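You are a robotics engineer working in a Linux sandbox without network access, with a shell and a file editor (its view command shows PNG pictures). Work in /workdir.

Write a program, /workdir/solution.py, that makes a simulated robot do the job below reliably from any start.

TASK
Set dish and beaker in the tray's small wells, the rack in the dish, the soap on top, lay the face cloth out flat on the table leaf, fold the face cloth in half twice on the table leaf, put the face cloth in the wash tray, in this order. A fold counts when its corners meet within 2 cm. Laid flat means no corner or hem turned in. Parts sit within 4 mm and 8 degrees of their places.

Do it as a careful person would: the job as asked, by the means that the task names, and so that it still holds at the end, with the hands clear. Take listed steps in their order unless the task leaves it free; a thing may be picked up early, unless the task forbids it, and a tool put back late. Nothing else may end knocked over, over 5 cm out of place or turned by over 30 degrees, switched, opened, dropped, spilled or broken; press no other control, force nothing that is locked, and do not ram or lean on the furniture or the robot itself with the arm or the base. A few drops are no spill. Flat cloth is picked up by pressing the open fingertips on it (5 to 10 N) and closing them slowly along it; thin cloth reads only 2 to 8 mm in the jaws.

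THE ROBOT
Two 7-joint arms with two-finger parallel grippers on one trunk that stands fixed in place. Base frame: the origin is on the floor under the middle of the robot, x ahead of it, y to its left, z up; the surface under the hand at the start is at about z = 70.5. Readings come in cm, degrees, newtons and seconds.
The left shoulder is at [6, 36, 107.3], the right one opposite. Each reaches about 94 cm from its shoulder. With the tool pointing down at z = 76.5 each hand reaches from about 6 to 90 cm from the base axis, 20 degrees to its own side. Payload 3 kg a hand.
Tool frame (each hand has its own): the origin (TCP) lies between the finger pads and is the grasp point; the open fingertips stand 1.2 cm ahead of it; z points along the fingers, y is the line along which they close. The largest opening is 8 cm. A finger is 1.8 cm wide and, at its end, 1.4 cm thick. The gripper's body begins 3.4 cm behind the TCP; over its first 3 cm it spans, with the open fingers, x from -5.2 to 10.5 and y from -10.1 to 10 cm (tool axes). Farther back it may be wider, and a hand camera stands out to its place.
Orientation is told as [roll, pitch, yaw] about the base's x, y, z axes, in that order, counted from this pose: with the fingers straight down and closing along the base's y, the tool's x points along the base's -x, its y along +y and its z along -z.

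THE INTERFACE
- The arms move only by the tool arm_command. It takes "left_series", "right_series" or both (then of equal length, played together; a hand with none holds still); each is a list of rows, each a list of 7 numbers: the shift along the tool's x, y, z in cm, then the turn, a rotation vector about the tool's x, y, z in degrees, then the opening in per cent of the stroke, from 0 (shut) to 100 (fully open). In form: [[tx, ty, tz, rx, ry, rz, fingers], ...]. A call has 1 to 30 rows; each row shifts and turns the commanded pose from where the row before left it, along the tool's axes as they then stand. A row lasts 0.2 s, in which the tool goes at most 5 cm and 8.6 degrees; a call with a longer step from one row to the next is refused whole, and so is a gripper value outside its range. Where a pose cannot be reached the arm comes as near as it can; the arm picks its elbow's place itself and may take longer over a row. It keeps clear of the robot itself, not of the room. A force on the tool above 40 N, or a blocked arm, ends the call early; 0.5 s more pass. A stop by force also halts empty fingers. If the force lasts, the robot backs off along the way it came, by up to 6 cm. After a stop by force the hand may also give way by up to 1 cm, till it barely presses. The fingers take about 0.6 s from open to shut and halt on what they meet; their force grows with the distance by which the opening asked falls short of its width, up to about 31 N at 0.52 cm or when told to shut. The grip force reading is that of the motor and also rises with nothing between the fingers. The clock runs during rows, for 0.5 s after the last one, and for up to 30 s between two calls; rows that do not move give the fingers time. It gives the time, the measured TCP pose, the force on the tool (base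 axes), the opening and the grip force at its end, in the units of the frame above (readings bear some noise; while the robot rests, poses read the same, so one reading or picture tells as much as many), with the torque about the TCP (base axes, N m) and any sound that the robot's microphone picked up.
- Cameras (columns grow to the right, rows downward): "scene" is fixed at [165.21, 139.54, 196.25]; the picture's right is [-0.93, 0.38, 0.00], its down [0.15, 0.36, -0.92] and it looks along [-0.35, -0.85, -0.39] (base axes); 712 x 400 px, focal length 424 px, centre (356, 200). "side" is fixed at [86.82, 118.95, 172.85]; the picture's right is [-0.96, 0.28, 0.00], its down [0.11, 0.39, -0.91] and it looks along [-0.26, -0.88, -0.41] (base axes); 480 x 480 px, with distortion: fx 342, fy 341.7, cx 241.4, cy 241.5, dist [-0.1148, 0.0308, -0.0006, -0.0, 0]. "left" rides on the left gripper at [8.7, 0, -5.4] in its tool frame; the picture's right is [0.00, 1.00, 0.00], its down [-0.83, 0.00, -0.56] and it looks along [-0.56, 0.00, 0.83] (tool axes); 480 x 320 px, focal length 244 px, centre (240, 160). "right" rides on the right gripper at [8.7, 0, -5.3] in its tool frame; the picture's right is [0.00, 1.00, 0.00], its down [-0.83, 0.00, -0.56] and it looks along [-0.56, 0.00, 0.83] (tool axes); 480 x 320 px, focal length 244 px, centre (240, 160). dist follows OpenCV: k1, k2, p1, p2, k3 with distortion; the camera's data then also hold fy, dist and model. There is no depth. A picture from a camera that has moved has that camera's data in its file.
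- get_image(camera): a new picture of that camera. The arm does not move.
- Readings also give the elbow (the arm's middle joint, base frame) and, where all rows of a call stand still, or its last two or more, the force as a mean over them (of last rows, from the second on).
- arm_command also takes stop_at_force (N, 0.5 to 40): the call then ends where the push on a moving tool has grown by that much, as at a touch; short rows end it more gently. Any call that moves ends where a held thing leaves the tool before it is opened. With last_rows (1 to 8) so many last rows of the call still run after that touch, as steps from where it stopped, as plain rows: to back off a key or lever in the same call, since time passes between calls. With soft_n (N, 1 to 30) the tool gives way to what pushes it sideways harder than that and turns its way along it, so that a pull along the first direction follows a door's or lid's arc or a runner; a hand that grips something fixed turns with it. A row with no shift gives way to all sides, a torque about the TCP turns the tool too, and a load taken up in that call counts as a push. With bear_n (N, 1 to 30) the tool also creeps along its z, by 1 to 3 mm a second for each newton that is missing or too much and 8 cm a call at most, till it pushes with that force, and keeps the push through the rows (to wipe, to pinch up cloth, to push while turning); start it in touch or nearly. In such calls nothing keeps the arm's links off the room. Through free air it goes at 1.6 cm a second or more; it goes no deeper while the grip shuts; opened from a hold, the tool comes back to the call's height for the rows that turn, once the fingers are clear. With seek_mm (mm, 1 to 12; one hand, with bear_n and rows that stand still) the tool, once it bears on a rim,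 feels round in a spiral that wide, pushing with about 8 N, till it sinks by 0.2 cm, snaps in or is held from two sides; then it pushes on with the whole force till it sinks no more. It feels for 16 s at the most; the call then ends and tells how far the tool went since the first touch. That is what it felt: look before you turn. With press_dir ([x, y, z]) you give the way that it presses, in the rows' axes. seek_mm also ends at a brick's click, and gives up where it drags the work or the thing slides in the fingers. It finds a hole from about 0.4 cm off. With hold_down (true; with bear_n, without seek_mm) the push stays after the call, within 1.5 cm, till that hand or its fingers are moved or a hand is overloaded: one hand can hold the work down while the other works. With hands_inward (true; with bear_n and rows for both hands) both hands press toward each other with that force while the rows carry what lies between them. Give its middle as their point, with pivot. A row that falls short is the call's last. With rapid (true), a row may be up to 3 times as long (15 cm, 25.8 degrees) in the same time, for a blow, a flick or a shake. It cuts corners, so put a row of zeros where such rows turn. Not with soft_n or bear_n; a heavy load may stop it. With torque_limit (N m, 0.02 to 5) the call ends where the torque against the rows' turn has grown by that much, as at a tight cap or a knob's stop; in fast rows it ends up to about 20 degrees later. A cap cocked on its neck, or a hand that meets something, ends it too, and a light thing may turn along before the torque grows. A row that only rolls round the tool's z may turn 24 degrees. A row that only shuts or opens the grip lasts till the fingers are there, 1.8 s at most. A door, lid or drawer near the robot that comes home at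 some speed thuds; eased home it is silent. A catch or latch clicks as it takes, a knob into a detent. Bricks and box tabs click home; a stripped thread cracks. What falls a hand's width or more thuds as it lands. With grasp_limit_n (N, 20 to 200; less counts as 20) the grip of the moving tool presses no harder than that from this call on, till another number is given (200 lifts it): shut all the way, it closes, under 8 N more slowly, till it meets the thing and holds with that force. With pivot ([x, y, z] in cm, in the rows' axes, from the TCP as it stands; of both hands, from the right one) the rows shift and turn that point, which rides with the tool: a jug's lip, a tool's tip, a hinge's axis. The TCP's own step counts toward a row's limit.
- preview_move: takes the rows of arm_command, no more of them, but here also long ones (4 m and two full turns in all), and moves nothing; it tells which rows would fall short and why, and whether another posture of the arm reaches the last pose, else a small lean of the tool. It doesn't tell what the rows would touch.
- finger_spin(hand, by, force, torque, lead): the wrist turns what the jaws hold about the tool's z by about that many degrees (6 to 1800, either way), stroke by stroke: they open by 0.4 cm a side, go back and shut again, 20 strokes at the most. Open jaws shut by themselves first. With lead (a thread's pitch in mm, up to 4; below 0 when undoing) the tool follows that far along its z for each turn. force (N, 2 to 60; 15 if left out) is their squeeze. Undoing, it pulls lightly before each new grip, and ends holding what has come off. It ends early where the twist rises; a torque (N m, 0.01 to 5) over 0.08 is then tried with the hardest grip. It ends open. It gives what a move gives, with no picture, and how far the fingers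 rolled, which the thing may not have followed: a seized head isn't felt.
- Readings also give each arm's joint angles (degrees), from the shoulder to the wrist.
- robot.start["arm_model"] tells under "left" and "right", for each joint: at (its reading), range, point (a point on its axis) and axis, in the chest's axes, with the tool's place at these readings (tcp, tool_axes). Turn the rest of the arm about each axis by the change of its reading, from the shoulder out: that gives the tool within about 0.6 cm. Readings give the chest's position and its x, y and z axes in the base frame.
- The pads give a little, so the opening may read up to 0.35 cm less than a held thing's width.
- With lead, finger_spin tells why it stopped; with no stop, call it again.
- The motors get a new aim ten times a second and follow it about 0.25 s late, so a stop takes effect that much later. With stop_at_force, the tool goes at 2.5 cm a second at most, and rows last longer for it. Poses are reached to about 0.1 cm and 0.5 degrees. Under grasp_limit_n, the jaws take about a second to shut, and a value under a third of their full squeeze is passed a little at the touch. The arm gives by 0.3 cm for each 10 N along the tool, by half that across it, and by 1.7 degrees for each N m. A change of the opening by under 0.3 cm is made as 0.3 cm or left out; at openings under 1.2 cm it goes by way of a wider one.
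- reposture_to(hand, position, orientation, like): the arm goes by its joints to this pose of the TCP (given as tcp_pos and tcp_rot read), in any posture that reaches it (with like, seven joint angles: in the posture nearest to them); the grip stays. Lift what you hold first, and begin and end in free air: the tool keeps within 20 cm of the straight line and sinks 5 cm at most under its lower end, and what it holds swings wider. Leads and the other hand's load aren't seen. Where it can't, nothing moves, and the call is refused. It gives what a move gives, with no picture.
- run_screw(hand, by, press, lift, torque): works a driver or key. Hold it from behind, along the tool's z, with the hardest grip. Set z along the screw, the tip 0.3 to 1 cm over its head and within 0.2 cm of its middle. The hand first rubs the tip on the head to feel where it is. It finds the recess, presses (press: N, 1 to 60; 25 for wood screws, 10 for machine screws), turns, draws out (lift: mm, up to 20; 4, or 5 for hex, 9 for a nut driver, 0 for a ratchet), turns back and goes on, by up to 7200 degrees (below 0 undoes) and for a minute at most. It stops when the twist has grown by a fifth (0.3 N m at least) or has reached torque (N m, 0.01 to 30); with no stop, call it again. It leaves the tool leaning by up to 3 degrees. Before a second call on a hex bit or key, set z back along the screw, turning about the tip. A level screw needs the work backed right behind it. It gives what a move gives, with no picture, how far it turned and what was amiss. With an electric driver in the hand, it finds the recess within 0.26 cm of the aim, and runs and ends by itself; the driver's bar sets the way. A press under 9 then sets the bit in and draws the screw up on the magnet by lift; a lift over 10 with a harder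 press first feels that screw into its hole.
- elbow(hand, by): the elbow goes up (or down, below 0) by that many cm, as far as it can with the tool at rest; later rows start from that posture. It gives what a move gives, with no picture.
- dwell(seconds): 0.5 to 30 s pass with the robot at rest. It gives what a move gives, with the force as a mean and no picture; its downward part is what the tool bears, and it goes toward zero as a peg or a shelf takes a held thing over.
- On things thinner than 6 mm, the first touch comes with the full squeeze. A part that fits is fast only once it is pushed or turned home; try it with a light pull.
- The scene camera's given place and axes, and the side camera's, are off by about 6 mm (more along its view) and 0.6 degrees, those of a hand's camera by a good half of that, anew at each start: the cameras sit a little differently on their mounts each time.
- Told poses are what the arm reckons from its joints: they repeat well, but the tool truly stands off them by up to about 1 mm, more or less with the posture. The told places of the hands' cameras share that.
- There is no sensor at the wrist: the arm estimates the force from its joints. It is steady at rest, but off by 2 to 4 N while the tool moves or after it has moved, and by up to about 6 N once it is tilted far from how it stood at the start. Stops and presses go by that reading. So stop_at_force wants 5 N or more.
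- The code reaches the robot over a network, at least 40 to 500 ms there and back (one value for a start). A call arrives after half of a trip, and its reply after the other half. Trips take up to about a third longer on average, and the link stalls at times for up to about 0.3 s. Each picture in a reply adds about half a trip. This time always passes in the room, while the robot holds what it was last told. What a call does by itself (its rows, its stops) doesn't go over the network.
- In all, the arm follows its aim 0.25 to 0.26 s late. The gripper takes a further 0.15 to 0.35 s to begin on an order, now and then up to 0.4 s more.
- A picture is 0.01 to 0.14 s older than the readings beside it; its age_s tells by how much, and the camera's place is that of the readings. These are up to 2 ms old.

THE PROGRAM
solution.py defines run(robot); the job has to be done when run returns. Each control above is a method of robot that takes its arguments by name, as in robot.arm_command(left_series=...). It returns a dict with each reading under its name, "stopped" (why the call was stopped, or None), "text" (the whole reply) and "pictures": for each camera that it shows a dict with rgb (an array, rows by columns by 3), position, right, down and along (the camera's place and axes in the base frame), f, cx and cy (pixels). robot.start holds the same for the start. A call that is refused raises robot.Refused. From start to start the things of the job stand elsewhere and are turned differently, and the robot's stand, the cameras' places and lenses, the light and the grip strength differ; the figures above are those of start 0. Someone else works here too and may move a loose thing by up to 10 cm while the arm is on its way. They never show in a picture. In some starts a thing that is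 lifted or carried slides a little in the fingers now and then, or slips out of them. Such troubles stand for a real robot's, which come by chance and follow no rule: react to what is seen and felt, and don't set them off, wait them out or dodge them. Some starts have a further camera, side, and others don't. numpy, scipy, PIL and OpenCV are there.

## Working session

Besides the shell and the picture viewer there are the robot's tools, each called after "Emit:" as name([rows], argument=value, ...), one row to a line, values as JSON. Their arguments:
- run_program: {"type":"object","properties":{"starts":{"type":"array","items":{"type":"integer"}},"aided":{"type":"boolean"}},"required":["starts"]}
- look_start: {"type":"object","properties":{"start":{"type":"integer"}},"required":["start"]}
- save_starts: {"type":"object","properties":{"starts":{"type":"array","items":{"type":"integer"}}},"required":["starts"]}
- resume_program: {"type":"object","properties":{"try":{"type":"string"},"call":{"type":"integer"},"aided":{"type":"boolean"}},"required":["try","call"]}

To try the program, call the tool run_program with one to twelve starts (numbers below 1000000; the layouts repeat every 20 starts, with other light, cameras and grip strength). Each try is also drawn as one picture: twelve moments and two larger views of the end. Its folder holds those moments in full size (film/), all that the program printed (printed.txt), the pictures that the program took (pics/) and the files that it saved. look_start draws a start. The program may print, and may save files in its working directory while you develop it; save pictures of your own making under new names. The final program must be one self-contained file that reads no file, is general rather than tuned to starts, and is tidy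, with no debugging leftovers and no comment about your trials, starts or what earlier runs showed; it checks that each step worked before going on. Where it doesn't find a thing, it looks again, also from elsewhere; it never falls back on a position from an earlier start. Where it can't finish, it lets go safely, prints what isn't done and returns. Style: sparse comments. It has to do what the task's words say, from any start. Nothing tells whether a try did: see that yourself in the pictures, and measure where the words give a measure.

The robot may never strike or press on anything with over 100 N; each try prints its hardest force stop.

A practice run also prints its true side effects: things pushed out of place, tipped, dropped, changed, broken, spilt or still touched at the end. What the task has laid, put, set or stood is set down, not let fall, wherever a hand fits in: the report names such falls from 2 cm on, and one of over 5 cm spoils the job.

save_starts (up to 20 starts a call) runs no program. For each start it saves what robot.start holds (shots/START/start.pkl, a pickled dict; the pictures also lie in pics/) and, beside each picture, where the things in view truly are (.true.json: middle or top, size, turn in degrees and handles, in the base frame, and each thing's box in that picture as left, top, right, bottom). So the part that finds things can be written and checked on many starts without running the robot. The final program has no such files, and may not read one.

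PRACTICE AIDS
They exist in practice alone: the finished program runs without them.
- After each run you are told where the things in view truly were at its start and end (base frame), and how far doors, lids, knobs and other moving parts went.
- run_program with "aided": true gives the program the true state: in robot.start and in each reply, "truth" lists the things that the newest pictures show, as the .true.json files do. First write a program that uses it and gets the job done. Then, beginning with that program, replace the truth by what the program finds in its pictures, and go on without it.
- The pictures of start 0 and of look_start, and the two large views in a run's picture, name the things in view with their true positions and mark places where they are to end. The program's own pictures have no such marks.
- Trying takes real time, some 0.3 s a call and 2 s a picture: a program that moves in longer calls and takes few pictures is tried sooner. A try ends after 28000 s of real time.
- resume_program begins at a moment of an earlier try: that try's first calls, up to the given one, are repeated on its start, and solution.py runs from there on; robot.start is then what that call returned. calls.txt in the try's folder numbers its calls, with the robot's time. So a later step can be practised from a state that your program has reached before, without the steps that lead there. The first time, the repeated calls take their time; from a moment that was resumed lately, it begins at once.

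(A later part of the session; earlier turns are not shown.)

Emit:
run_program(starts=[212,213,214,215,216,217,218,219,201,204,208,211])

```text
start 212: the program ran to its end; ended at 328 s after 180 calls; force stops 0; side effects: none; picture: runs/053_start212/film.png
truly, at the start (base frame, cm): soap dish middle [69.7, 15.2, 71.7], turned 97.0 degrees; soap rack middle [54.2, -9.8, 71.3], turned 21.0 degrees; bar of soap middle [59.2, 11.3, 71.6], turned -90.0 degrees; beaker middle [58.2, 20.2, 74.5], turned -99.0 degrees; face cloth middle [47.0, 12.6, 72.5], its own corners [[42.6, 24.5, 70.8], [39.2, 12.7, 71.0], [49.7, -1.9, 70.8], [47.7, 22.9, 71.1]], 34% lying open; table leaf top [55.5, -9.5, 70.5], turned -90.0 degrees; wash tray top [50.5, 36.5, 71.1], turned -90.0 degrees; wash tray middle [54.5, 36.5, 71.5], turned -90.0 degrees; cotton wipe middle [84.0, -13.3, 70.7], its own corners [[79.9, -18.3, 70.6], [86.4, -18.9, 70.8], [88.1, -8.2, 70.6], [81.5, -7.6, 70.7]], 100% lying open
truly, at the end (base frame, cm): soap dish middle [64.8, 40.5, 72.3], turned 90.0 degrees; soap rack middle [64.8, 40.6, 73.1], turned 89.0 degrees; bar of soap middle [64.8, 40.6, 75.0], turned -90.0 degrees; beaker middle [64.8, 30.8, 75.1], turned -103.0 degrees; face cloth middle [50.6, 37.1, 72.4], its own corners [[43.5, 30.7, 73.7], [43.9, 29.8, 71.4], [43.6, 29.9, 72.0], [43.6, 29.3, 72.5]], 25% lying open; table leaf top [55.5, -9.5, 70.5], turned -90.0 degrees; wash tray top [50.5, 36.5, 71.1], turned -90.0 degrees; wash tray middle [54.5, 36.5, 71.5], turned -90.0 degrees

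start 213: the program ran to its end; ended at 398 s after 222 calls; force stops 0; side effects: none; picture: runs/053_start213/film.png
truly, at the start (base frame, cm): soap dish middle [59.4, -0.6, 71.7], turned -80.0 degrees; soap rack middle [43.1, -28.0, 71.3], turned -179.0 degrees; bar of soap middle [55.2, -10.6, 71.6], turned -14.0 degrees; beaker middle [47.3, -0.5, 74.5], turned -101.0 degrees; face cloth middle [35.7, -7.6, 72.5], its own corners [[32.5, 2.8, 70.8], [27.8, -7.3, 71.0], [39.8, -22.0, 70.8], [36.3, 2.9, 70.8]], 35% lying open; table leaf top [45.5, -29.5, 70.5], turned -90.0 degrees; wash tray top [40.5, 16.5, 71.1], turned -90.0 degrees; wash tray middle [44.5, 16.5, 71.5], turned -90.0 degrees; cotton wipe middle [74.0, -33.3, 70.7], its own corners [[69.9, -38.3, 70.6], [76.4, -38.9, 70.8], [78.1, -28.2, 70.6], [71.5, -27.6, 70.7]], 100% lying open; cotton wipe middle [77.6, -45.3, 72.6], its own corners [[78.1, -49.5, 72.4], [81.3, -43.8, 72.4], [81.4, -43.5, 72.6], [78.2, -49.3, 72.7]], 57% lying open
truly, at the end (base frame, cm): soap dish middle [54.9, 20.4, 72.3], turned -90.0 degrees; soap rack middle [55.0, 20.3, 73.1], turned -90.0 degrees; bar of soap middle [55.0, 20.5, 75.0], turned -90.0 degrees; beaker middle [55.0, 10.8, 75.1], turned -103.0 degrees; face cloth middle [40.4, 16.8, 72.4], its own corners [[33.8, 9.3, 72.3], [33.0, 10.4, 73.5], [32.9, 10.0, 71.4], [33.4, 9.8, 71.9]], 26% lying open; table leaf top [45.5, -29.5, 70.5], turned -90.0 degrees; wash tray top [40.5, 16.5, 71.1], turned -90.0 degrees; cotton wipe middle [72.0, -62.5, 73.1], its own corners [[71.8, -66.7, 72.9], [75.9, -61.5, 72.9], [76.0, -61.3, 73.4], [72.0, -66.5, 73.2]], 58% lying open; cotton wipe middle [71.7, -62.3, 72.6], its own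 corners [[71.8, -58.0, 72.5], [67.8, -63.2, 72.5], [67.6, -63.5, 72.8], [71.7, -58.3, 72.8]], 58% lying open; cotton wipe middle [72.0, -62.5, 72.0], its own corners [[71.9, -66.7, 71.8], [75.9, -61.5, 71.8], [76.0, -61.3, 72.1], [72.0, -66.5, 72.1]], 58% lying open; cotton wipe middle [71.6, -62.4, 71.5], its own corners [[71.7, -58.2, 71.4], [67.7, -63.3, 71.3], [67.5, -63.6, 71.6], [71.6, -58.4, 71.7]], 58% lying open; cotton wipe middle [71.9, -62.6, 71.0], its own corners [[71.8, -66.8, 70.8], [75.8, -61.6, 70.8], [76.0, -61.4, 71.1], [72.0, -66.6, 71.1]], 58% lying open

start 214: the program ran to its end; ended at 374 s after 217 calls; force stops 0; side effects: none; picture: runs/053_start214/film.png
truly, at the start (base frame, cm): soap dish middle [59.4, 19.8, 71.7], turned -93.0 degrees; soap rack middle [61.3, 4.8, 71.3], turned -71.0 degrees; bar of soap middle [52.0, 3.2, 71.6], turned -102.0 degrees; beaker middle [49.9, 18.7, 74.5], turned -73.0 degrees; face cloth middle [35.4, 5.5, 72.5], its own corners [[30.0, 17.6, 70.8], [27.6, 6.6, 70.9], [41.9, -8.5, 70.8], [34.7, 14.8, 73.7]], 35% lying open; table leaf top [45.5, -9.5, 70.5], turned -90.0 degrees; wash tray top [40.5, 36.5, 71.1], turned -90.0 degrees; wash tray middle [44.5, 36.5, 71.5], turned -90.0 degrees; cotton wipe middle [74.0, -13.3, 70.7], its own corners [[69.9, -18.3, 70.6], [76.4, -18.9, 70.8], [78.1, -8.2, 70.6], [71.5, -7.6, 70.7]], 100% lying open
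truly, at the end (base frame, cm): soap dish middle [54.9, 40.6, 72.3], turned -90.0 degrees; soap rack middle [54.9, 40.6, 73.1], turned -90.0 degrees; bar of soap middle [54.9, 40.6, 75.0], turned -90.0 degrees; beaker middle [54.9, 30.8, 75.1], turned -80.0 degrees; face cloth middle [40.5, 36.8, 72.4], its own corners [[34.0, 29.0, 72.5], [33.5, 30.2, 73.0], [33.4, 29.2, 71.4], [34.3, 29.2, 72.0]], 26% lying open; table leaf top [45.5, -9.5, 70.5], turned -90.0 degrees; wash tray top [40.5, 36.5, 71.1], turned -90.0 degrees; wash tray middle [44.5, 36.5, 71.5], turned -90.0 degrees; cotton wipe middle [72.0, -42.5, 73.1], its own corners [[71.8, -46.7, 72.9], [75.9, -41.5, 72.9], [76.0, -41.3, 73.4], [72.0, -46.5, 73.2]], 58% lying open; cotton wipe middle [71.7, -42.3, 72.6], its own corners [[71.8, -38.0, 72.5], [67.8, -43.2, 72.5], [67.6, -43.5, 72.8], [71.7, -38.3, 72.8]], 58% lying open; cotton wipe middle [72.0, -42.5, 72.0], its own corners [[71.9, -46.7, 71.8], [75.9, -41.5, 71.8], [76.0, -41.3, 72.1], [72.0, -46.5, 72.1]], 58% lying open; cotton wipe middle [71.6, -42.4, 71.5], its own corners [[71.7, -38.2, 71.4], [67.7, -43.3, 71.3], [67.5, -43.6, 71.6], [71.6, -38.4, 71.7]], 58% lying open; cotton wipe middle [71.9, -42.6, 71.0], its own corners [[71.8, -46.8, 70.8], [75.8, -41.6, 70.8], [76.0, -41.4, 71.1], [72.0, -46.6, 71.1]], 58% lying open
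truly, parts that move: grey unit top drawer slides from 0 (shut) to 100 (open) mm: 0.1 at the start, 0.1 to 0.1 on the way, 0.1 at the end

start 215: the program ran to its end; ended at 643 s after 368 calls; force stops 0; side effects: none; picture: runs/053_start215/film.png
truly, at the start (base frame, cm): soap dish middle [58.6, -0.4, 71.7], turned -90.0 degrees; soap rack middle [51.9, -11.9, 71.3], turned -145.0 degrees; bar of soap middle [46.8, -29.6, 71.6], turned -32.0 degrees; beaker middle [49.5, 0.1, 74.5], turned -99.0 degrees; face cloth middle [38.1, -7.1, 72.3], its own corners [[34.3, 2.1, 70.8], [29.9, -9.1, 71.0], [42.4, -21.5, 70.8], [42.7, 5.2, 73.5]], 38% lying open; table leaf top [45.5, -29.5, 70.5], turned -90.0 degrees; wash tray top [40.5, 16.5, 71.1], turned -90.0 degrees; cotton wipe middle [74.0, -33.3, 70.7], its own corners [[69.9, -38.3, 70.6], [76.4, -39.0, 70.8], [78.0, -28.3, 70.6], [71.5, -27.6, 70.7]], 100% lying open; wash tray middle [44.5, 16.5, 71.5], turned -90.0 degrees; cotton wipe middle [77.6, -45.3, 72.6], its own corners [[78.0, -49.6, 72.4], [81.3, -43.8, 72.4], [81.4, -43.5, 72.6], [78.2, -49.3, 72.7]], 57% lying open; cotton wipe middle [77.2, -45.1, 72.1], its own corners [[76.7, -40.9, 72.1], [73.5, -46.7, 72.0], [73.4, -46.9, 72.2], [76.6, -41.1, 72.4]], 57% lying open; cotton wipe middle [77.5, -45.4, 71.5], its own corners [[78.1, -49.6, 71.4], [81.2, -43.8, 71.3], [81.3, -43.6, 71.6], [78.2, -49.4, 71.6]], 57% lying open; cotton wipe middle [77.2, -45.2, 71.0], its own corners [[76.7, -41.0, 70.9], [73.5, -46.8, 70.8], [73.4, -47.0, 71.1], [76.6, -41.2, 71.1]], 57% lying open; small drawer middle [79.2, -46.2, 71.9], turned -119.0 degrees; cotton wipe middle [82.4, -48.1, 73.2], its own corners [[83.0,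 -52.3, 73.4], [86.1, -46.5, 73.0], [86.2, -46.2, 73.3], [83.1, -52.1, 73.6]], 58% lying open; cotton wipe middle [76.9, -54.8, 73.1], its own corners [[76.9, -59.1, 72.9], [80.7, -53.7, 72.9], [80.9, -53.5, 73.2], [77.1, -58.9, 73.2]], 57% lying open
truly, at the end (base frame, cm): soap dish middle [54.9, 20.5, 72.3], turned -90.0 degrees; soap rack middle [54.9, 20.4, 73.1], turned -90.0 degrees; bar of soap middle [54.9, 20.5, 75.0], turned -90.0 degrees; beaker middle [54.9, 10.7, 75.1], turned -101.0 degrees; face cloth middle [49.4, -19.2, 71.7], its own corners [[40.3, -7.0, 71.5], [55.1, -17.2, 70.8], [58.5, -27.5, 71.4], [31.6, -19.0, 72.9]], 47% lying open; table leaf top [45.5, -29.5, 70.5], turned -90.0 degrees; wash tray top [40.5, 16.5, 71.1], turned -90.0 degrees; cotton wipe middle [74.0, -33.3, 70.7], its own corners [[69.9, -38.3, 70.6], [76.4, -39.0, 70.8], [78.0, -28.3, 70.6], [71.5, -27.6, 70.7]], 100% lying open; cotton wipe middle [77.6, -45.3, 72.6], its own corners [[78.0, -49.6, 72.4], [81.3, -43.8, 72.4], [81.4, -43.5, 72.6], [78.2, -49.3, 72.7]], 57% lying open; small drawer middle [79.2, -46.2, 71.9], turned -119.0 degrees; clear plastic bag middle [89.9, -26.6, 71.1], its own corners [[100.7, -19.5, 70.8], [88.0, -13.8, 70.8], [79.5, -33.5, 71.2], [91.7, -39.0, 71.5]], 100% lying open; cotton wipe middle [82.4, -48.1, 73.2], its own corners [[83.0, -52.3, 73.4], [86.1, -46.5, 73.0], [86.2, -46.2, 73.3], [83.1, -52.1, 73.6]], 58% lying open; cotton wipe middle [76.9, -54.8, 73.1], its own corners [[76.9, -59.1, 72.9], [80.7, -53.7, 72.9], [80.9, -53.5, 73.2], [77.1, -58.9, 73.2]], 57% lying open; wash tray middle [44.5, 16.5, 71.5], turned -90.0 degrees; cotton wipe middle [72.0, -62.5, 73.1], its own corners [[71.8, -66.7, 72.9], [75.9,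 -61.5, 72.9], [76.0, -61.3, 73.4], [72.0, -66.5, 73.2]], 58% lying open; cotton wipe middle [81.5, -58.2, 73.2], its own corners [[81.6, -62.5, 73.4], [85.4, -57.1, 73.4], [85.5, -56.8, 73.6], [81.7, -62.2, 73.7]], 57% lying open
Stopped: the face cloth was not found. Not done: lay the face cloth flat, fold it once, fold it again, put it in the tray.

start 216: the program ran to its end; ended at 433 s after 249 calls; force stops 0; side effects: none; picture: runs/053_start216/film.png
truly, at the start (base frame, cm): soap dish middle [63.8, 8.6, 71.7], turned -84.0 degrees; soap rack middle [58.2, -10.7, 71.3], turned 25.0 degrees; bar of soap middle [55.5, 0.0, 71.6], turned -90.0 degrees; beaker middle [55.6, 10.5, 74.5], turned -99.0 degrees; face cloth middle [40.7, 2.2, 72.4], its own corners [[35.5, 14.7, 70.8], [32.6, 2.7, 71.0], [46.1, -7.8, 70.8], [38.6, 13.4, 73.6]], 37% lying open; table leaf top [50.5, -19.5, 70.5], turned -90.0 degrees; wash tray top [45.5, 26.5, 71.1], turned -90.0 degrees; wash tray middle [49.5, 26.5, 71.5], turned -90.0 degrees; cotton wipe middle [79.0, -23.3, 70.7], its own corners [[74.9, -28.3, 70.6], [81.4, -29.0, 70.8], [83.0, -18.3, 70.6], [76.5, -17.6, 70.7]], 100% lying open; cotton wipe middle [82.6, -35.3, 72.6], its own corners [[83.0, -39.6, 72.4], [86.3, -33.8, 72.4], [86.4, -33.5, 72.6], [83.2, -39.3, 72.7]], 57% lying open; cotton wipe middle [82.2, -35.1, 72.1], its own corners [[81.7, -30.9, 72.1], [78.5, -36.7, 72.0], [78.4, -36.9, 72.2], [81.6, -31.1, 72.4]], 57% lying open; cotton wipe middle [82.5, -35.4, 71.5], its own corners [[83.1, -39.6, 71.4], [86.2, -33.8, 71.3], [86.3, -33.6, 71.6], [83.2, -39.4, 71.6]], 57% lying open; cotton wipe middle [82.2, -35.2, 71.0], its own corners [[81.7, -31.0, 70.9],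 [78.5, -36.8, 70.8], [78.4, -37.0, 71.1], [81.6, -31.2, 71.1]], 57% lying open; cotton wipe middle [81.9, -44.8, 73.1], its own corners [[81.9, -49.1, 72.9], [85.7, -43.7, 72.9], [85.9, -43.5, 73.2], [82.1, -48.9, 73.2]], 57% lying open; cotton wipe middle [81.6, -44.6, 72.6], its own corners [[81.6, -40.4, 72.6], [77.7, -45.7, 72.4], [77.6, -46.0, 72.7], [81.5, -40.6, 72.9]], 58% lying open; small drawer middle [84.2, -36.2, 71.9], turned -119.0 degrees
truly, at the end (base frame, cm): soap dish middle [59.9, 30.5, 72.3], turned -90.0 degrees; soap rack middle [59.9, 30.4, 73.1], turned 90.0 degrees; bar of soap middle [60.0, 30.5, 75.0], turned -91.0 degrees; beaker middle [60.0, 20.8, 75.1], turned -103.0 degrees; face cloth middle [45.9, 26.9, 72.5], its own corners [[38.9, 20.0, 73.6], [39.7, 19.6, 71.4], [39.3, 20.3, 72.0], [38.7, 19.1, 72.4]], 26% lying open; table leaf top [50.5, -19.5, 70.5], turned -90.0 degrees; wash tray top [45.5, 26.5, 71.1], turned -90.0 degrees; wash tray middle [49.5, 26.5, 71.5], turned -90.0 degrees

start 217: the program ran to its end; ended at 345 s after 186 calls; force stops 0; side effects: none; picture: runs/053_start217/film.png
truly, at the start (base frame, cm): soap dish middle [63.6, 13.9, 71.7], turned -79.0 degrees; soap rack middle [55.4, -6.8, 71.3], turned -66.0 degrees; bar of soap middle [55.0, 10.8, 71.6], turned -87.0 degrees; beaker middle [53.4, 19.1, 74.5], turned -94.0 degrees; face cloth middle [39.9, 5.1, 72.4], its own corners [[37.0, 15.6, 70.8], [32.0, 6.1, 70.8], [43.0, -9.4, 70.8], [41.7, 15.4, 73.7]], 35% lying open; table leaf top [50.5, -9.5, 70.5], turned -90.0 degrees; wash tray top [45.5, 36.5, 71.1], turned -90.0 degrees; wash tray middle [49.5, 36.5, 71.5], turned -90.0 degrees; cotton wipe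 middle [79.0, -13.3, 70.7], its own corners [[74.9, -18.3, 70.6], [81.4, -19.0, 70.8], [83.0, -8.3, 70.6], [76.5, -7.6, 70.7]], 100% lying open; cotton wipe middle [82.6, -25.3, 72.6], its own corners [[83.1, -29.6, 72.4], [86.3, -23.8, 72.4], [86.4, -23.5, 72.6], [83.2, -29.3, 72.7]], 57% lying open; cotton wipe middle [82.2, -25.1, 72.1], its own corners [[81.7, -20.9, 72.1], [78.5, -26.7, 72.0], [78.4, -26.9, 72.2], [81.6, -21.1, 72.4]], 57% lying open; cotton wipe middle [82.5, -25.4, 71.5], its own corners [[83.1, -29.6, 71.4], [86.2, -23.8, 71.3], [86.3, -23.6, 71.6], [83.2, -29.4, 71.6]], 57% lying open; cotton wipe middle [82.2, -25.2, 71.0], its own corners [[81.7, -21.0, 70.9], [78.5, -26.8, 70.8], [78.4, -27.0, 71.1], [81.6, -21.2, 71.1]], 57% lying open
truly, at the end (base frame, cm): soap dish middle [59.9, 40.5, 72.3], turned -90.0 degrees; soap rack middle [60.0, 40.5, 73.1], turned -90.0 degrees; bar of soap middle [60.0, 40.7, 75.0], turned -90.0 degrees; beaker middle [59.9, 30.8, 75.1], turned -88.0 degrees; face cloth middle [45.8, 36.6, 72.5], its own corners [[39.2, 29.9, 73.9], [39.2, 29.4, 71.4], [39.0, 29.2, 72.0], [38.9, 28.9, 72.6]], 25% lying open; table leaf top [50.5, -9.5, 70.5], turned -90.0 degrees; wash tray top [45.6, 36.5, 71.1], turned -90.0 degrees; wash tray middle [49.6, 36.5, 71.5], turned -90.0 degrees

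start 218: the program ran to its end; ended at 320 s after 189 calls; force stops 0; side effects: none; picture: runs/053_start218/film.png
truly, at the start (base frame, cm): soap dish middle [71.0, 5.3, 71.7], turned 93.0 degrees; soap rack middle [66.1, -4.7, 71.3], turned -9.0 degrees; bar of soap middle [56.3, -18.1, 71.6], turned 59.0 degrees; beaker middle [60.2, 8.7, 74.5], turned -89.0 degrees; face cloth middle [46.1, 2.7, 72.4], its own corners [[40.5, 15.1, 70.8], [38.2, 3.2, 70.8], [48.8, -11.7, 70.8], [51.8, 14.0, 73.4]], 38% lying open; table leaf top [55.5, -19.5, 70.5], turned -90.0 degrees; wash tray top [50.5, 26.5, 71.1], turned -90.0 degrees; wash tray middle [54.5, 26.5, 71.5], turned -90.0 degrees; cotton wipe middle [84.0, -23.3, 70.7], its own corners [[79.9, -28.3, 70.6], [86.4, -29.0, 70.8], [88.0, -18.3, 70.6], [81.5, -17.6, 70.7]], 100% lying open; cotton wipe middle [87.6, -35.3, 72.6], its own corners [[88.0, -39.6, 72.4], [91.3, -33.8, 72.4], [91.4, -33.5, 72.6], [88.2, -39.3, 72.7]], 57% lying open; cotton wipe middle [87.2, -35.1, 72.1], its own corners [[86.7, -30.9, 72.1], [83.5, -36.7, 72.0], [83.4, -36.9, 72.2], [86.6, -31.1, 72.4]], 57% lying open; cotton wipe middle [87.5, -35.4, 71.5], its own corners [[88.1, -39.6, 71.4], [91.2, -33.8, 71.3], [91.3, -33.6, 71.6], [88.2, -39.4, 71.6]], 57% lying open; cotton wipe middle [87.2, -35.2, 71.0], its own corners [[86.7, -31.0, 70.9], [83.5, -36.8, 70.8], [83.4, -37.0, 71.1], [86.6, -31.2, 71.1]], 57% lying open; cotton wipe middle [86.9, -44.8, 73.1], its own corners [[86.9, -49.1, 72.9], [90.7, -43.7, 72.9], [90.9, -43.5, 73.2], [87.1, -48.9, 73.2]], 57% lying open; small drawer middle [89.2, -36.2, 71.9], turned -119.0 degrees; cotton wipe middle [86.6, -44.6, 72.6], its own corners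 [[86.6, -40.4, 72.6], [82.7, -45.7, 72.4], [82.6, -46.0, 72.7], [86.5, -40.6, 72.9]], 58% lying open
truly, at the end (base frame, cm): soap dish middle [64.9, 30.6, 72.3], turned 90.0 degrees; soap rack middle [64.9, 30.5, 73.1], turned -90.0 degrees; bar of soap middle [65.0, 30.5, 75.0], turned 90.0 degrees; beaker middle [64.9, 20.8, 75.1], turned -95.0 degrees; face cloth middle [50.6, 26.7, 72.4], its own corners [[43.1, 20.5, 73.7], [44.4, 19.0, 71.4], [43.7, 19.4, 72.0], [43.3, 19.2, 72.6]], 26% lying open; table leaf top [55.5, -19.5, 70.5], turned -90.0 degrees; wash tray top [50.5, 26.5, 71.1], turned -90.0 degrees; wash tray middle [54.5, 26.5, 71.5], turned -90.0 degrees

start 219: the program ran to its end; ended at 436 s after 219 calls; force stops 0; side effects: none; picture: runs/053_start219/film.png
truly, at the start (base frame, cm): soap dish middle [79.4, 11.2, 71.7], turned -81.0 degrees; soap rack middle [71.9, -17.9, 71.3], turned -87.0 degrees; bar of soap middle [70.2, 4.5, 71.6], turned -90.0 degrees; beaker middle [66.9, 15.1, 74.5], turned -103.0 degrees; face cloth middle [58.2, -1.0, 72.4], its own corners [[51.2, 11.3, 70.8], [49.9, -1.4, 70.8], [64.6, -15.4, 70.8], [58.2, 7.5, 71.9]], 37% lying open; table leaf top [65.5, -14.5, 70.5], turned -90.0 degrees; wash tray top [60.5, 31.5, 71.1], turned -90.0 degrees; wash tray middle [64.5, 31.5, 71.5], turned -90.0 degrees
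truly, at the end (base frame, cm): soap dish middle [75.0, 35.6, 72.3], turned -90.0 degrees; soap rack middle [75.0, 35.6, 73.1], turned 90.0 degrees; bar of soap middle [75.1, 35.7, 75.0], turned -90.0 degrees; beaker middle [75.0, 25.8, 75.1], turned -98.0 degrees; face cloth middle [60.5, 31.7, 72.4], its own corners [[53.4, 25.4, 73.8], [53.6, 24.6, 71.4], [53.3, 24.7, 72.0], [53.2, 24.1, 72.5]], 25% lying open; table leaf top [65.5, -14.5, 70.5], turned -90.0 degrees; wash tray top [60.5, 31.5, 71.1], turned -90.0 degrees; wash tray middle [64.5, 31.6, 71.5], turned -90.0 degrees

start 201: the program ran to its end; ended at 428 s after 219 calls; force stops 0; side effects: none; picture: runs/053_start201/film.png
truly, at the start (base frame, cm): soap dish middle [74.8, 7.8, 71.7], turned -85.0 degrees; soap rack middle [68.0, -8.8, 71.3], turned -35.0 degrees; bar of soap middle [65.7, 5.4, 71.6], turned -103.0 degrees; beaker middle [61.9, 15.4, 74.5], turned -91.0 degrees; face cloth middle [50.7, 6.1, 72.3], its own corners [[44.6, 18.2, 70.8], [43.3, 6.9, 70.9], [57.2, -8.0, 70.8], [52.3, 18.9, 72.1]], 39% lying open; table leaf top [60.5, -14.5, 70.5], turned -90.0 degrees; wash tray top [55.5, 31.5, 71.1], turned -90.0 degrees; wash tray middle [59.5, 31.5, 71.5], turned -90.0 degrees; cotton wipe middle [89.0, -18.3, 70.7], its own corners [[84.9, -23.3, 70.6], [91.4, -23.9, 70.8], [93.1, -13.2, 70.6], [86.5, -12.6, 70.7]], 100% lying open; cotton wipe middle [92.6, -30.3, 72.6], its own corners [[93.1, -34.5, 72.4], [96.3, -28.8, 72.4], [96.4, -28.5, 72.6], [93.2, -34.3, 72.7]], 57% lying open; cotton wipe middle [92.2, -30.1, 72.1], its own corners [[91.7, -25.9, 72.1], [88.5, -31.6, 72.0], [88.5, -31.9, 72.2], [91.6, -26.1, 72.4]], 57% lying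 open; cotton wipe middle [92.5, -30.4, 71.5], its own corners [[93.1, -34.6, 71.4], [96.3, -28.8, 71.3], [96.3, -28.6, 71.6], [93.2, -34.4, 71.6]], 57% lying open
truly, at the end (base frame, cm): soap dish middle [69.9, 35.5, 72.3], turned -90.0 degrees; soap rack middle [69.9, 35.5, 73.1], turned -90.0 degrees; bar of soap middle [69.8, 35.6, 75.0], turned -90.0 degrees; beaker middle [69.8, 25.7, 75.1], turned -91.0 degrees; face cloth middle [55.2, 31.7, 72.3], its own corners [[48.0, 25.6, 73.8], [47.9, 25.0, 71.5], [48.0, 24.7, 72.1], [47.8, 24.2, 72.8]], 26% lying open; table leaf top [60.5, -14.5, 70.5], turned -90.0 degrees; wash tray top [55.5, 31.5, 71.1], turned -90.0 degrees; wash tray middle [59.5, 31.5, 71.5], turned -90.0 degrees

start 204: the program ran to its end; ended at 524 s after 255 calls; force stops 1, the hardest at 40 N; side effects: none; picture: runs/053_start204/film.png
truly, at the start (base frame, cm): soap dish middle [69.0, -5.7, 71.7], turned -103.0 degrees; soap rack middle [66.1, -28.9, 71.3], turned 17.0 degrees; bar of soap middle [60.0, -15.1, 71.6], turned -104.0 degrees; beaker middle [56.9, 0.9, 74.5], turned -102.0 degrees; face cloth middle [45.9, -8.1, 72.9], its own corners [[41.3, 4.0, 70.8], [39.1, -6.8, 70.8], [49.2, -21.7, 70.8], [44.8, 1.6, 75.7]], 27% lying open; table leaf top [55.5, -29.5, 70.5], turned -90.0 degrees; wash tray top [50.5, 16.5, 71.1], turned -90.0 degrees; wash tray middle [54.5, 16.5, 71.5], turned -90.0 degrees
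truly, at the end (base frame, cm): soap dish middle [65.0, 20.4, 72.3], turned -90.0 degrees; soap rack middle [65.1, 20.5, 73.1], turned 89.0 degrees; bar of soap middle [65.0, 20.6, 75.0], turned -90.0 degrees; beaker middle [64.9, 10.7, 75.1], turned -109.0 degrees; face cloth middle [50.1, 16.7, 72.4], its own corners [[43.3, 10.3, 73.8], [43.1, 9.7, 71.4], [43.1, 9.4, 72.1], [42.9, 9.2, 72.7]], 25% lying open; table leaf top [55.5, -29.5, 70.5], turned -90.0 degrees; wash tray top [50.6, 16.5, 71.1], turned -90.0 degrees

start 208: the program ran to its end; ended at 752 s after 397 calls; force stops 0; side effects: none; picture: runs/053_start208/film.png
truly, at the start (base frame, cm): soap dish middle [72.7, -0.2, 71.7], turned -91.0 degrees; soap rack middle [71.3, -20.7, 71.3], turned 31.0 degrees; bar of soap middle [64.5, -8.9, 71.6], turned -95.0 degrees; beaker middle [64.8, 5.9, 74.5], turned -94.0 degrees; face cloth middle [49.4, -3.6, 72.9], its own corners [[46.4, 7.7, 70.8], [42.6, -2.7, 71.0], [52.3, -17.3, 70.8], [44.3, 3.3, 74.5]], 25% lying open; table leaf top [60.5, -24.5, 70.5], turned -90.0 degrees; wash tray top [55.5, 21.5, 71.1], turned -90.0 degrees; wash tray middle [59.5, 21.5, 71.5], turned -90.0 degrees; cotton wipe middle [89.0, -28.3, 70.7], its own corners [[84.9, -33.3, 70.6], [91.4, -33.9, 70.8], [93.1, -23.2, 70.6], [86.5, -22.6, 70.7]], 100% lying open
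truly, at the end (base frame, cm): soap dish middle [69.9, 25.5, 72.3], turned -90.0 degrees; soap rack middle [70.0, 25.5, 73.1], turned 90.0 degrees; bar of soap middle [70.0, 25.5, 75.0], turned -90.0 degrees; beaker middle [69.8, 15.7, 75.1], turned -101.0 degrees; face cloth middle [55.5, 21.8, 72.4], its own corners [[48.8, 14.4, 73.4], [48.6, 14.5, 72.2], [48.9, 14.5, 71.4], [48.2, 15.7, 73.7]], 25% lying open; table leaf top [60.5, -24.5, 70.5], turned -90.0 degrees; wash tray top [55.5, 21.5, 71.1], turned -90.0 degrees

start 211: the program ran to its end; ended at 1091 s after 492 calls; force stops 0; side effects: none; picture: runs/053_start211/film.png
truly, at the start (base frame, cm): soap dish middle [64.5, -1.2, 71.7], turned -90.0 degrees; soap rack middle [60.9, -14.7, 71.3], turned 82.0 degrees; bar of soap middle [53.6, -23.8, 71.6], turned 100.0 degrees; beaker middle [57.1, -5.5, 74.5], turned 86.0 degrees; face cloth middle [42.6, -10.7, 72.4], its own corners [[39.5, -0.5, 70.8], [34.9, -10.4, 70.8], [44.5, -24.8, 70.8], [45.0, 0.6, 72.5]], 34% lying open; table leaf top [50.5, -29.5, 70.5], turned -90.0 degrees; wash tray top [45.5, 16.5, 71.1], turned -90.0 degrees; wash tray middle [49.5, 16.5, 71.5], turned -90.0 degrees; cotton wipe middle [79.0, -33.3, 70.7], its own corners [[74.9, -38.3, 70.6], [81.4, -38.9, 70.8], [83.1, -28.2, 70.6], [76.5, -27.6, 70.7]], 100% lying open; cotton wipe middle [82.6, -45.3, 72.6], its own corners [[83.1, -49.5, 72.4], [86.3, -43.8, 72.4], [86.4, -43.5, 72.6], [83.2, -49.3, 72.7]], 57% lying open; cotton wipe middle [82.2, -45.1, 72.1], its own corners [[81.7, -40.9, 72.1], [78.5, -46.6, 72.0], [78.5, -46.9, 72.2], [81.6, -41.1, 72.4]], 57% lying open; cotton wipe middle [82.5, -45.4, 71.5], its own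 corners [[83.1, -49.6, 71.4], [86.3, -43.8, 71.3], [86.3, -43.6, 71.6], [83.2, -49.4, 71.6]], 57% lying open; cotton wipe middle [82.2, -45.2, 71.0], its own corners [[81.7, -41.0, 70.9], [78.5, -46.8, 70.8], [78.4, -47.0, 71.1], [81.6, -41.2, 71.1]], 57% lying open
truly, at the end (base frame, cm): soap dish middle [60.0, 20.6, 72.3], turned -90.0 degrees; soap rack middle [60.0, 20.6, 73.1], turned 90.0 degrees; bar of soap middle [59.9, 20.7, 75.0], turned -90.0 degrees; beaker middle [59.9, 10.7, 75.1], turned 93.0 degrees; face cloth middle [45.5, 16.7, 72.4], its own corners [[38.0, 10.6, 73.5], [38.4, 9.0, 72.5], [38.8, 9.4, 71.9], [38.2, 9.7, 71.4]], 25% lying open; table leaf top [50.5, -29.5, 70.5], turned -90.0 degrees; wash tray top [45.5, 16.5, 71.1], turned -90.0 degrees
```

```bash
cd /workdir
python3 - <<'E'
import numpy as np
D={212:[[43.5,30.7],[43.9,29.8],[43.6,29.9],[43.6,29.3]],
213:[[33.8,9.3],[33.0,10.4],[32.9,10.0],[33.4,9.8]],
214:[[34.0,29.0],[33.5,30.2],[33.4,29.2],[34.3,29.2]],
216:[[38.9,20.0],[39.7,19.6],[39.3,20.3],[38.7,19.1]],
217:[[39.2,29.9],[39.2,29.4],[39.0,29.2],[38.9,28.9]],
218:[[43.1,20.5],[44.4,19.0],[43.7,19.4],[43.3,19.2]],
219:[[53.4,25.4],[53.6,24.6],[53.3,24.7],[53.2,24.1]],
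201:[[48.0,25.6],[47.9,25.0],[48.0,24.7],[47.8,24.2]],
204:[[43.3,10.3],[43.1,9.7],[43.1,9.4],[42.9,9.2]],
208:[[48.8,14.4],[48.6,14.5],[48.9,14.5],[48.2,15.7]],
211:[[38.0,10.6],[38.4,9.0],[38.8,9.4],[38.2,9.7]]}
for k,v in D.items():
    v=np.array(v); print(k, np.linalg.norm(v[:,None]-v,axis=2).max().round(2))
E
ls runs/053_start215; ls runs/053_start215/pics | tail -30; tail -45 runs/053_start215/calls.txt | cut -c1-220; cat rp.py
```

```text
212 1.4
213 1.36
214 1.3
216 1.34
217 1.04
218 1.98
219 1.32
201 1.41
204 1.17
208 1.43
211 1.65
calls.txt
film
film.png
pics
printed.txt
solution.py
368_right.json
368_right.png
373_left.json
373_left.png
374_right.json
374_right.png
379_left.json
379_left.png
380_right.json
380_right.png
386_left.json
386_left.png
387_right.json
387_right.png
392_left.json
392_left.png
393_right.json
393_right.png
398_left.json
398_left.png
399_right.json
399_right.png
404_left.json
404_left.png
405_right.json
405_right.png
410_left.json
410_left.png
411_right.json
411_right.png
324 613.5 s arm_command
325 614.4 s arm_command
326 615.2 s arm_command
327 615.4 s get_image
328 615.6 s get_image
329 616.6 s arm_command
330 617.5 s arm_command
331 618.3 s arm_command
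332 619.2 s arm_command
333 619.3 s get_image
334 619.6 s get_image
335 620.6 s arm_command
336 621.5 s arm_command
337 622.3 s arm_command
338 623.2 s arm_command
339 623.3 s get_image
340 623.5 s get_image
341 624.6 s arm_command
342 625.4 s arm_command
343 626.3 s arm_command
344 627.1 s arm_command
345 627.3 s get_image
346 627.5 s get_image
347 628.5 s arm_command
348 629.4 s arm_command
349 630.2 s arm_command
350 631.1 s arm_command
351 631.2 s get_image
352 631.5 s get_image
353 632.5 s arm_command
354 633.4 s arm_command
355 634.2 s arm_command
356 635.1 s arm_command
357 635.2 s get_image
358 635.5 s get_image
359 636.5 s arm_command
360 637.4 s arm_command
361 638.2 s arm_command
362 639.0 s arm_command
363 639.2 s get_image
364 639.4 s get_image
365 640.5 s arm_command
366 641.3 s arm_command
367 642.2 s arm_command
368 643.0 s arm_command
"""replay overviews of an unaided run: rp.py RUN_startN trayx trayy n1:layers n2 ..."""
from dev import *
import json,sys
from PIL import Image
def pic(d,n,h):
    p=json.load(open(f'runs/{d}/pics/{n:03d}_{h}.json')); p['rgb']=np.array(Image.open(f'runs/{d}/pics/{n:03d}_{h}.png').convert('RGB')); return p
class A: pass
def mk(tx,ty):
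    pa=Parts(A()); pa.poses[TRAY]=Pose((tx,ty,TABLE),0.); pa.leaf_x=tx+1; return Cloth(A(),pa)
def patch(d,n,cl,layers=1):
    vs=[View(pic(d,n+k,h),Camera(),8.) for k,h in enumerate(HANDS)]
    return Patch(vs,cl.home-45,cl.home+45,TABLE+.3+(layers-1)*LAYER/2)
if __name__=='__main__':
    d=sys.argv[1]; cl=mk(float(sys.argv[2]),float(sys.argv[3]))
    for a in sys.argv[4:]:
        n,l=(list(map(int,a.split(':')))+[1])[:2]; p=patch(d,n,cl,l); q,m=p.quad()
        print(n,'area %d'%p.area,q.round(1).tolist(),side_lengths(q).round(1),'m%.1f r%.1f'%(m,p.rucked),cl.stage(p))
        if l==1:
            for cl.crease_side in(1,-1):
                c,pr=cl.best_pair(p); print('   ',cl.crease_side,round(c,1),pr and {h:(x.tip.round(1).tolist(),round(heading(x.outward)),round(x.flaw,1)) for h,x in pr.items()})
```

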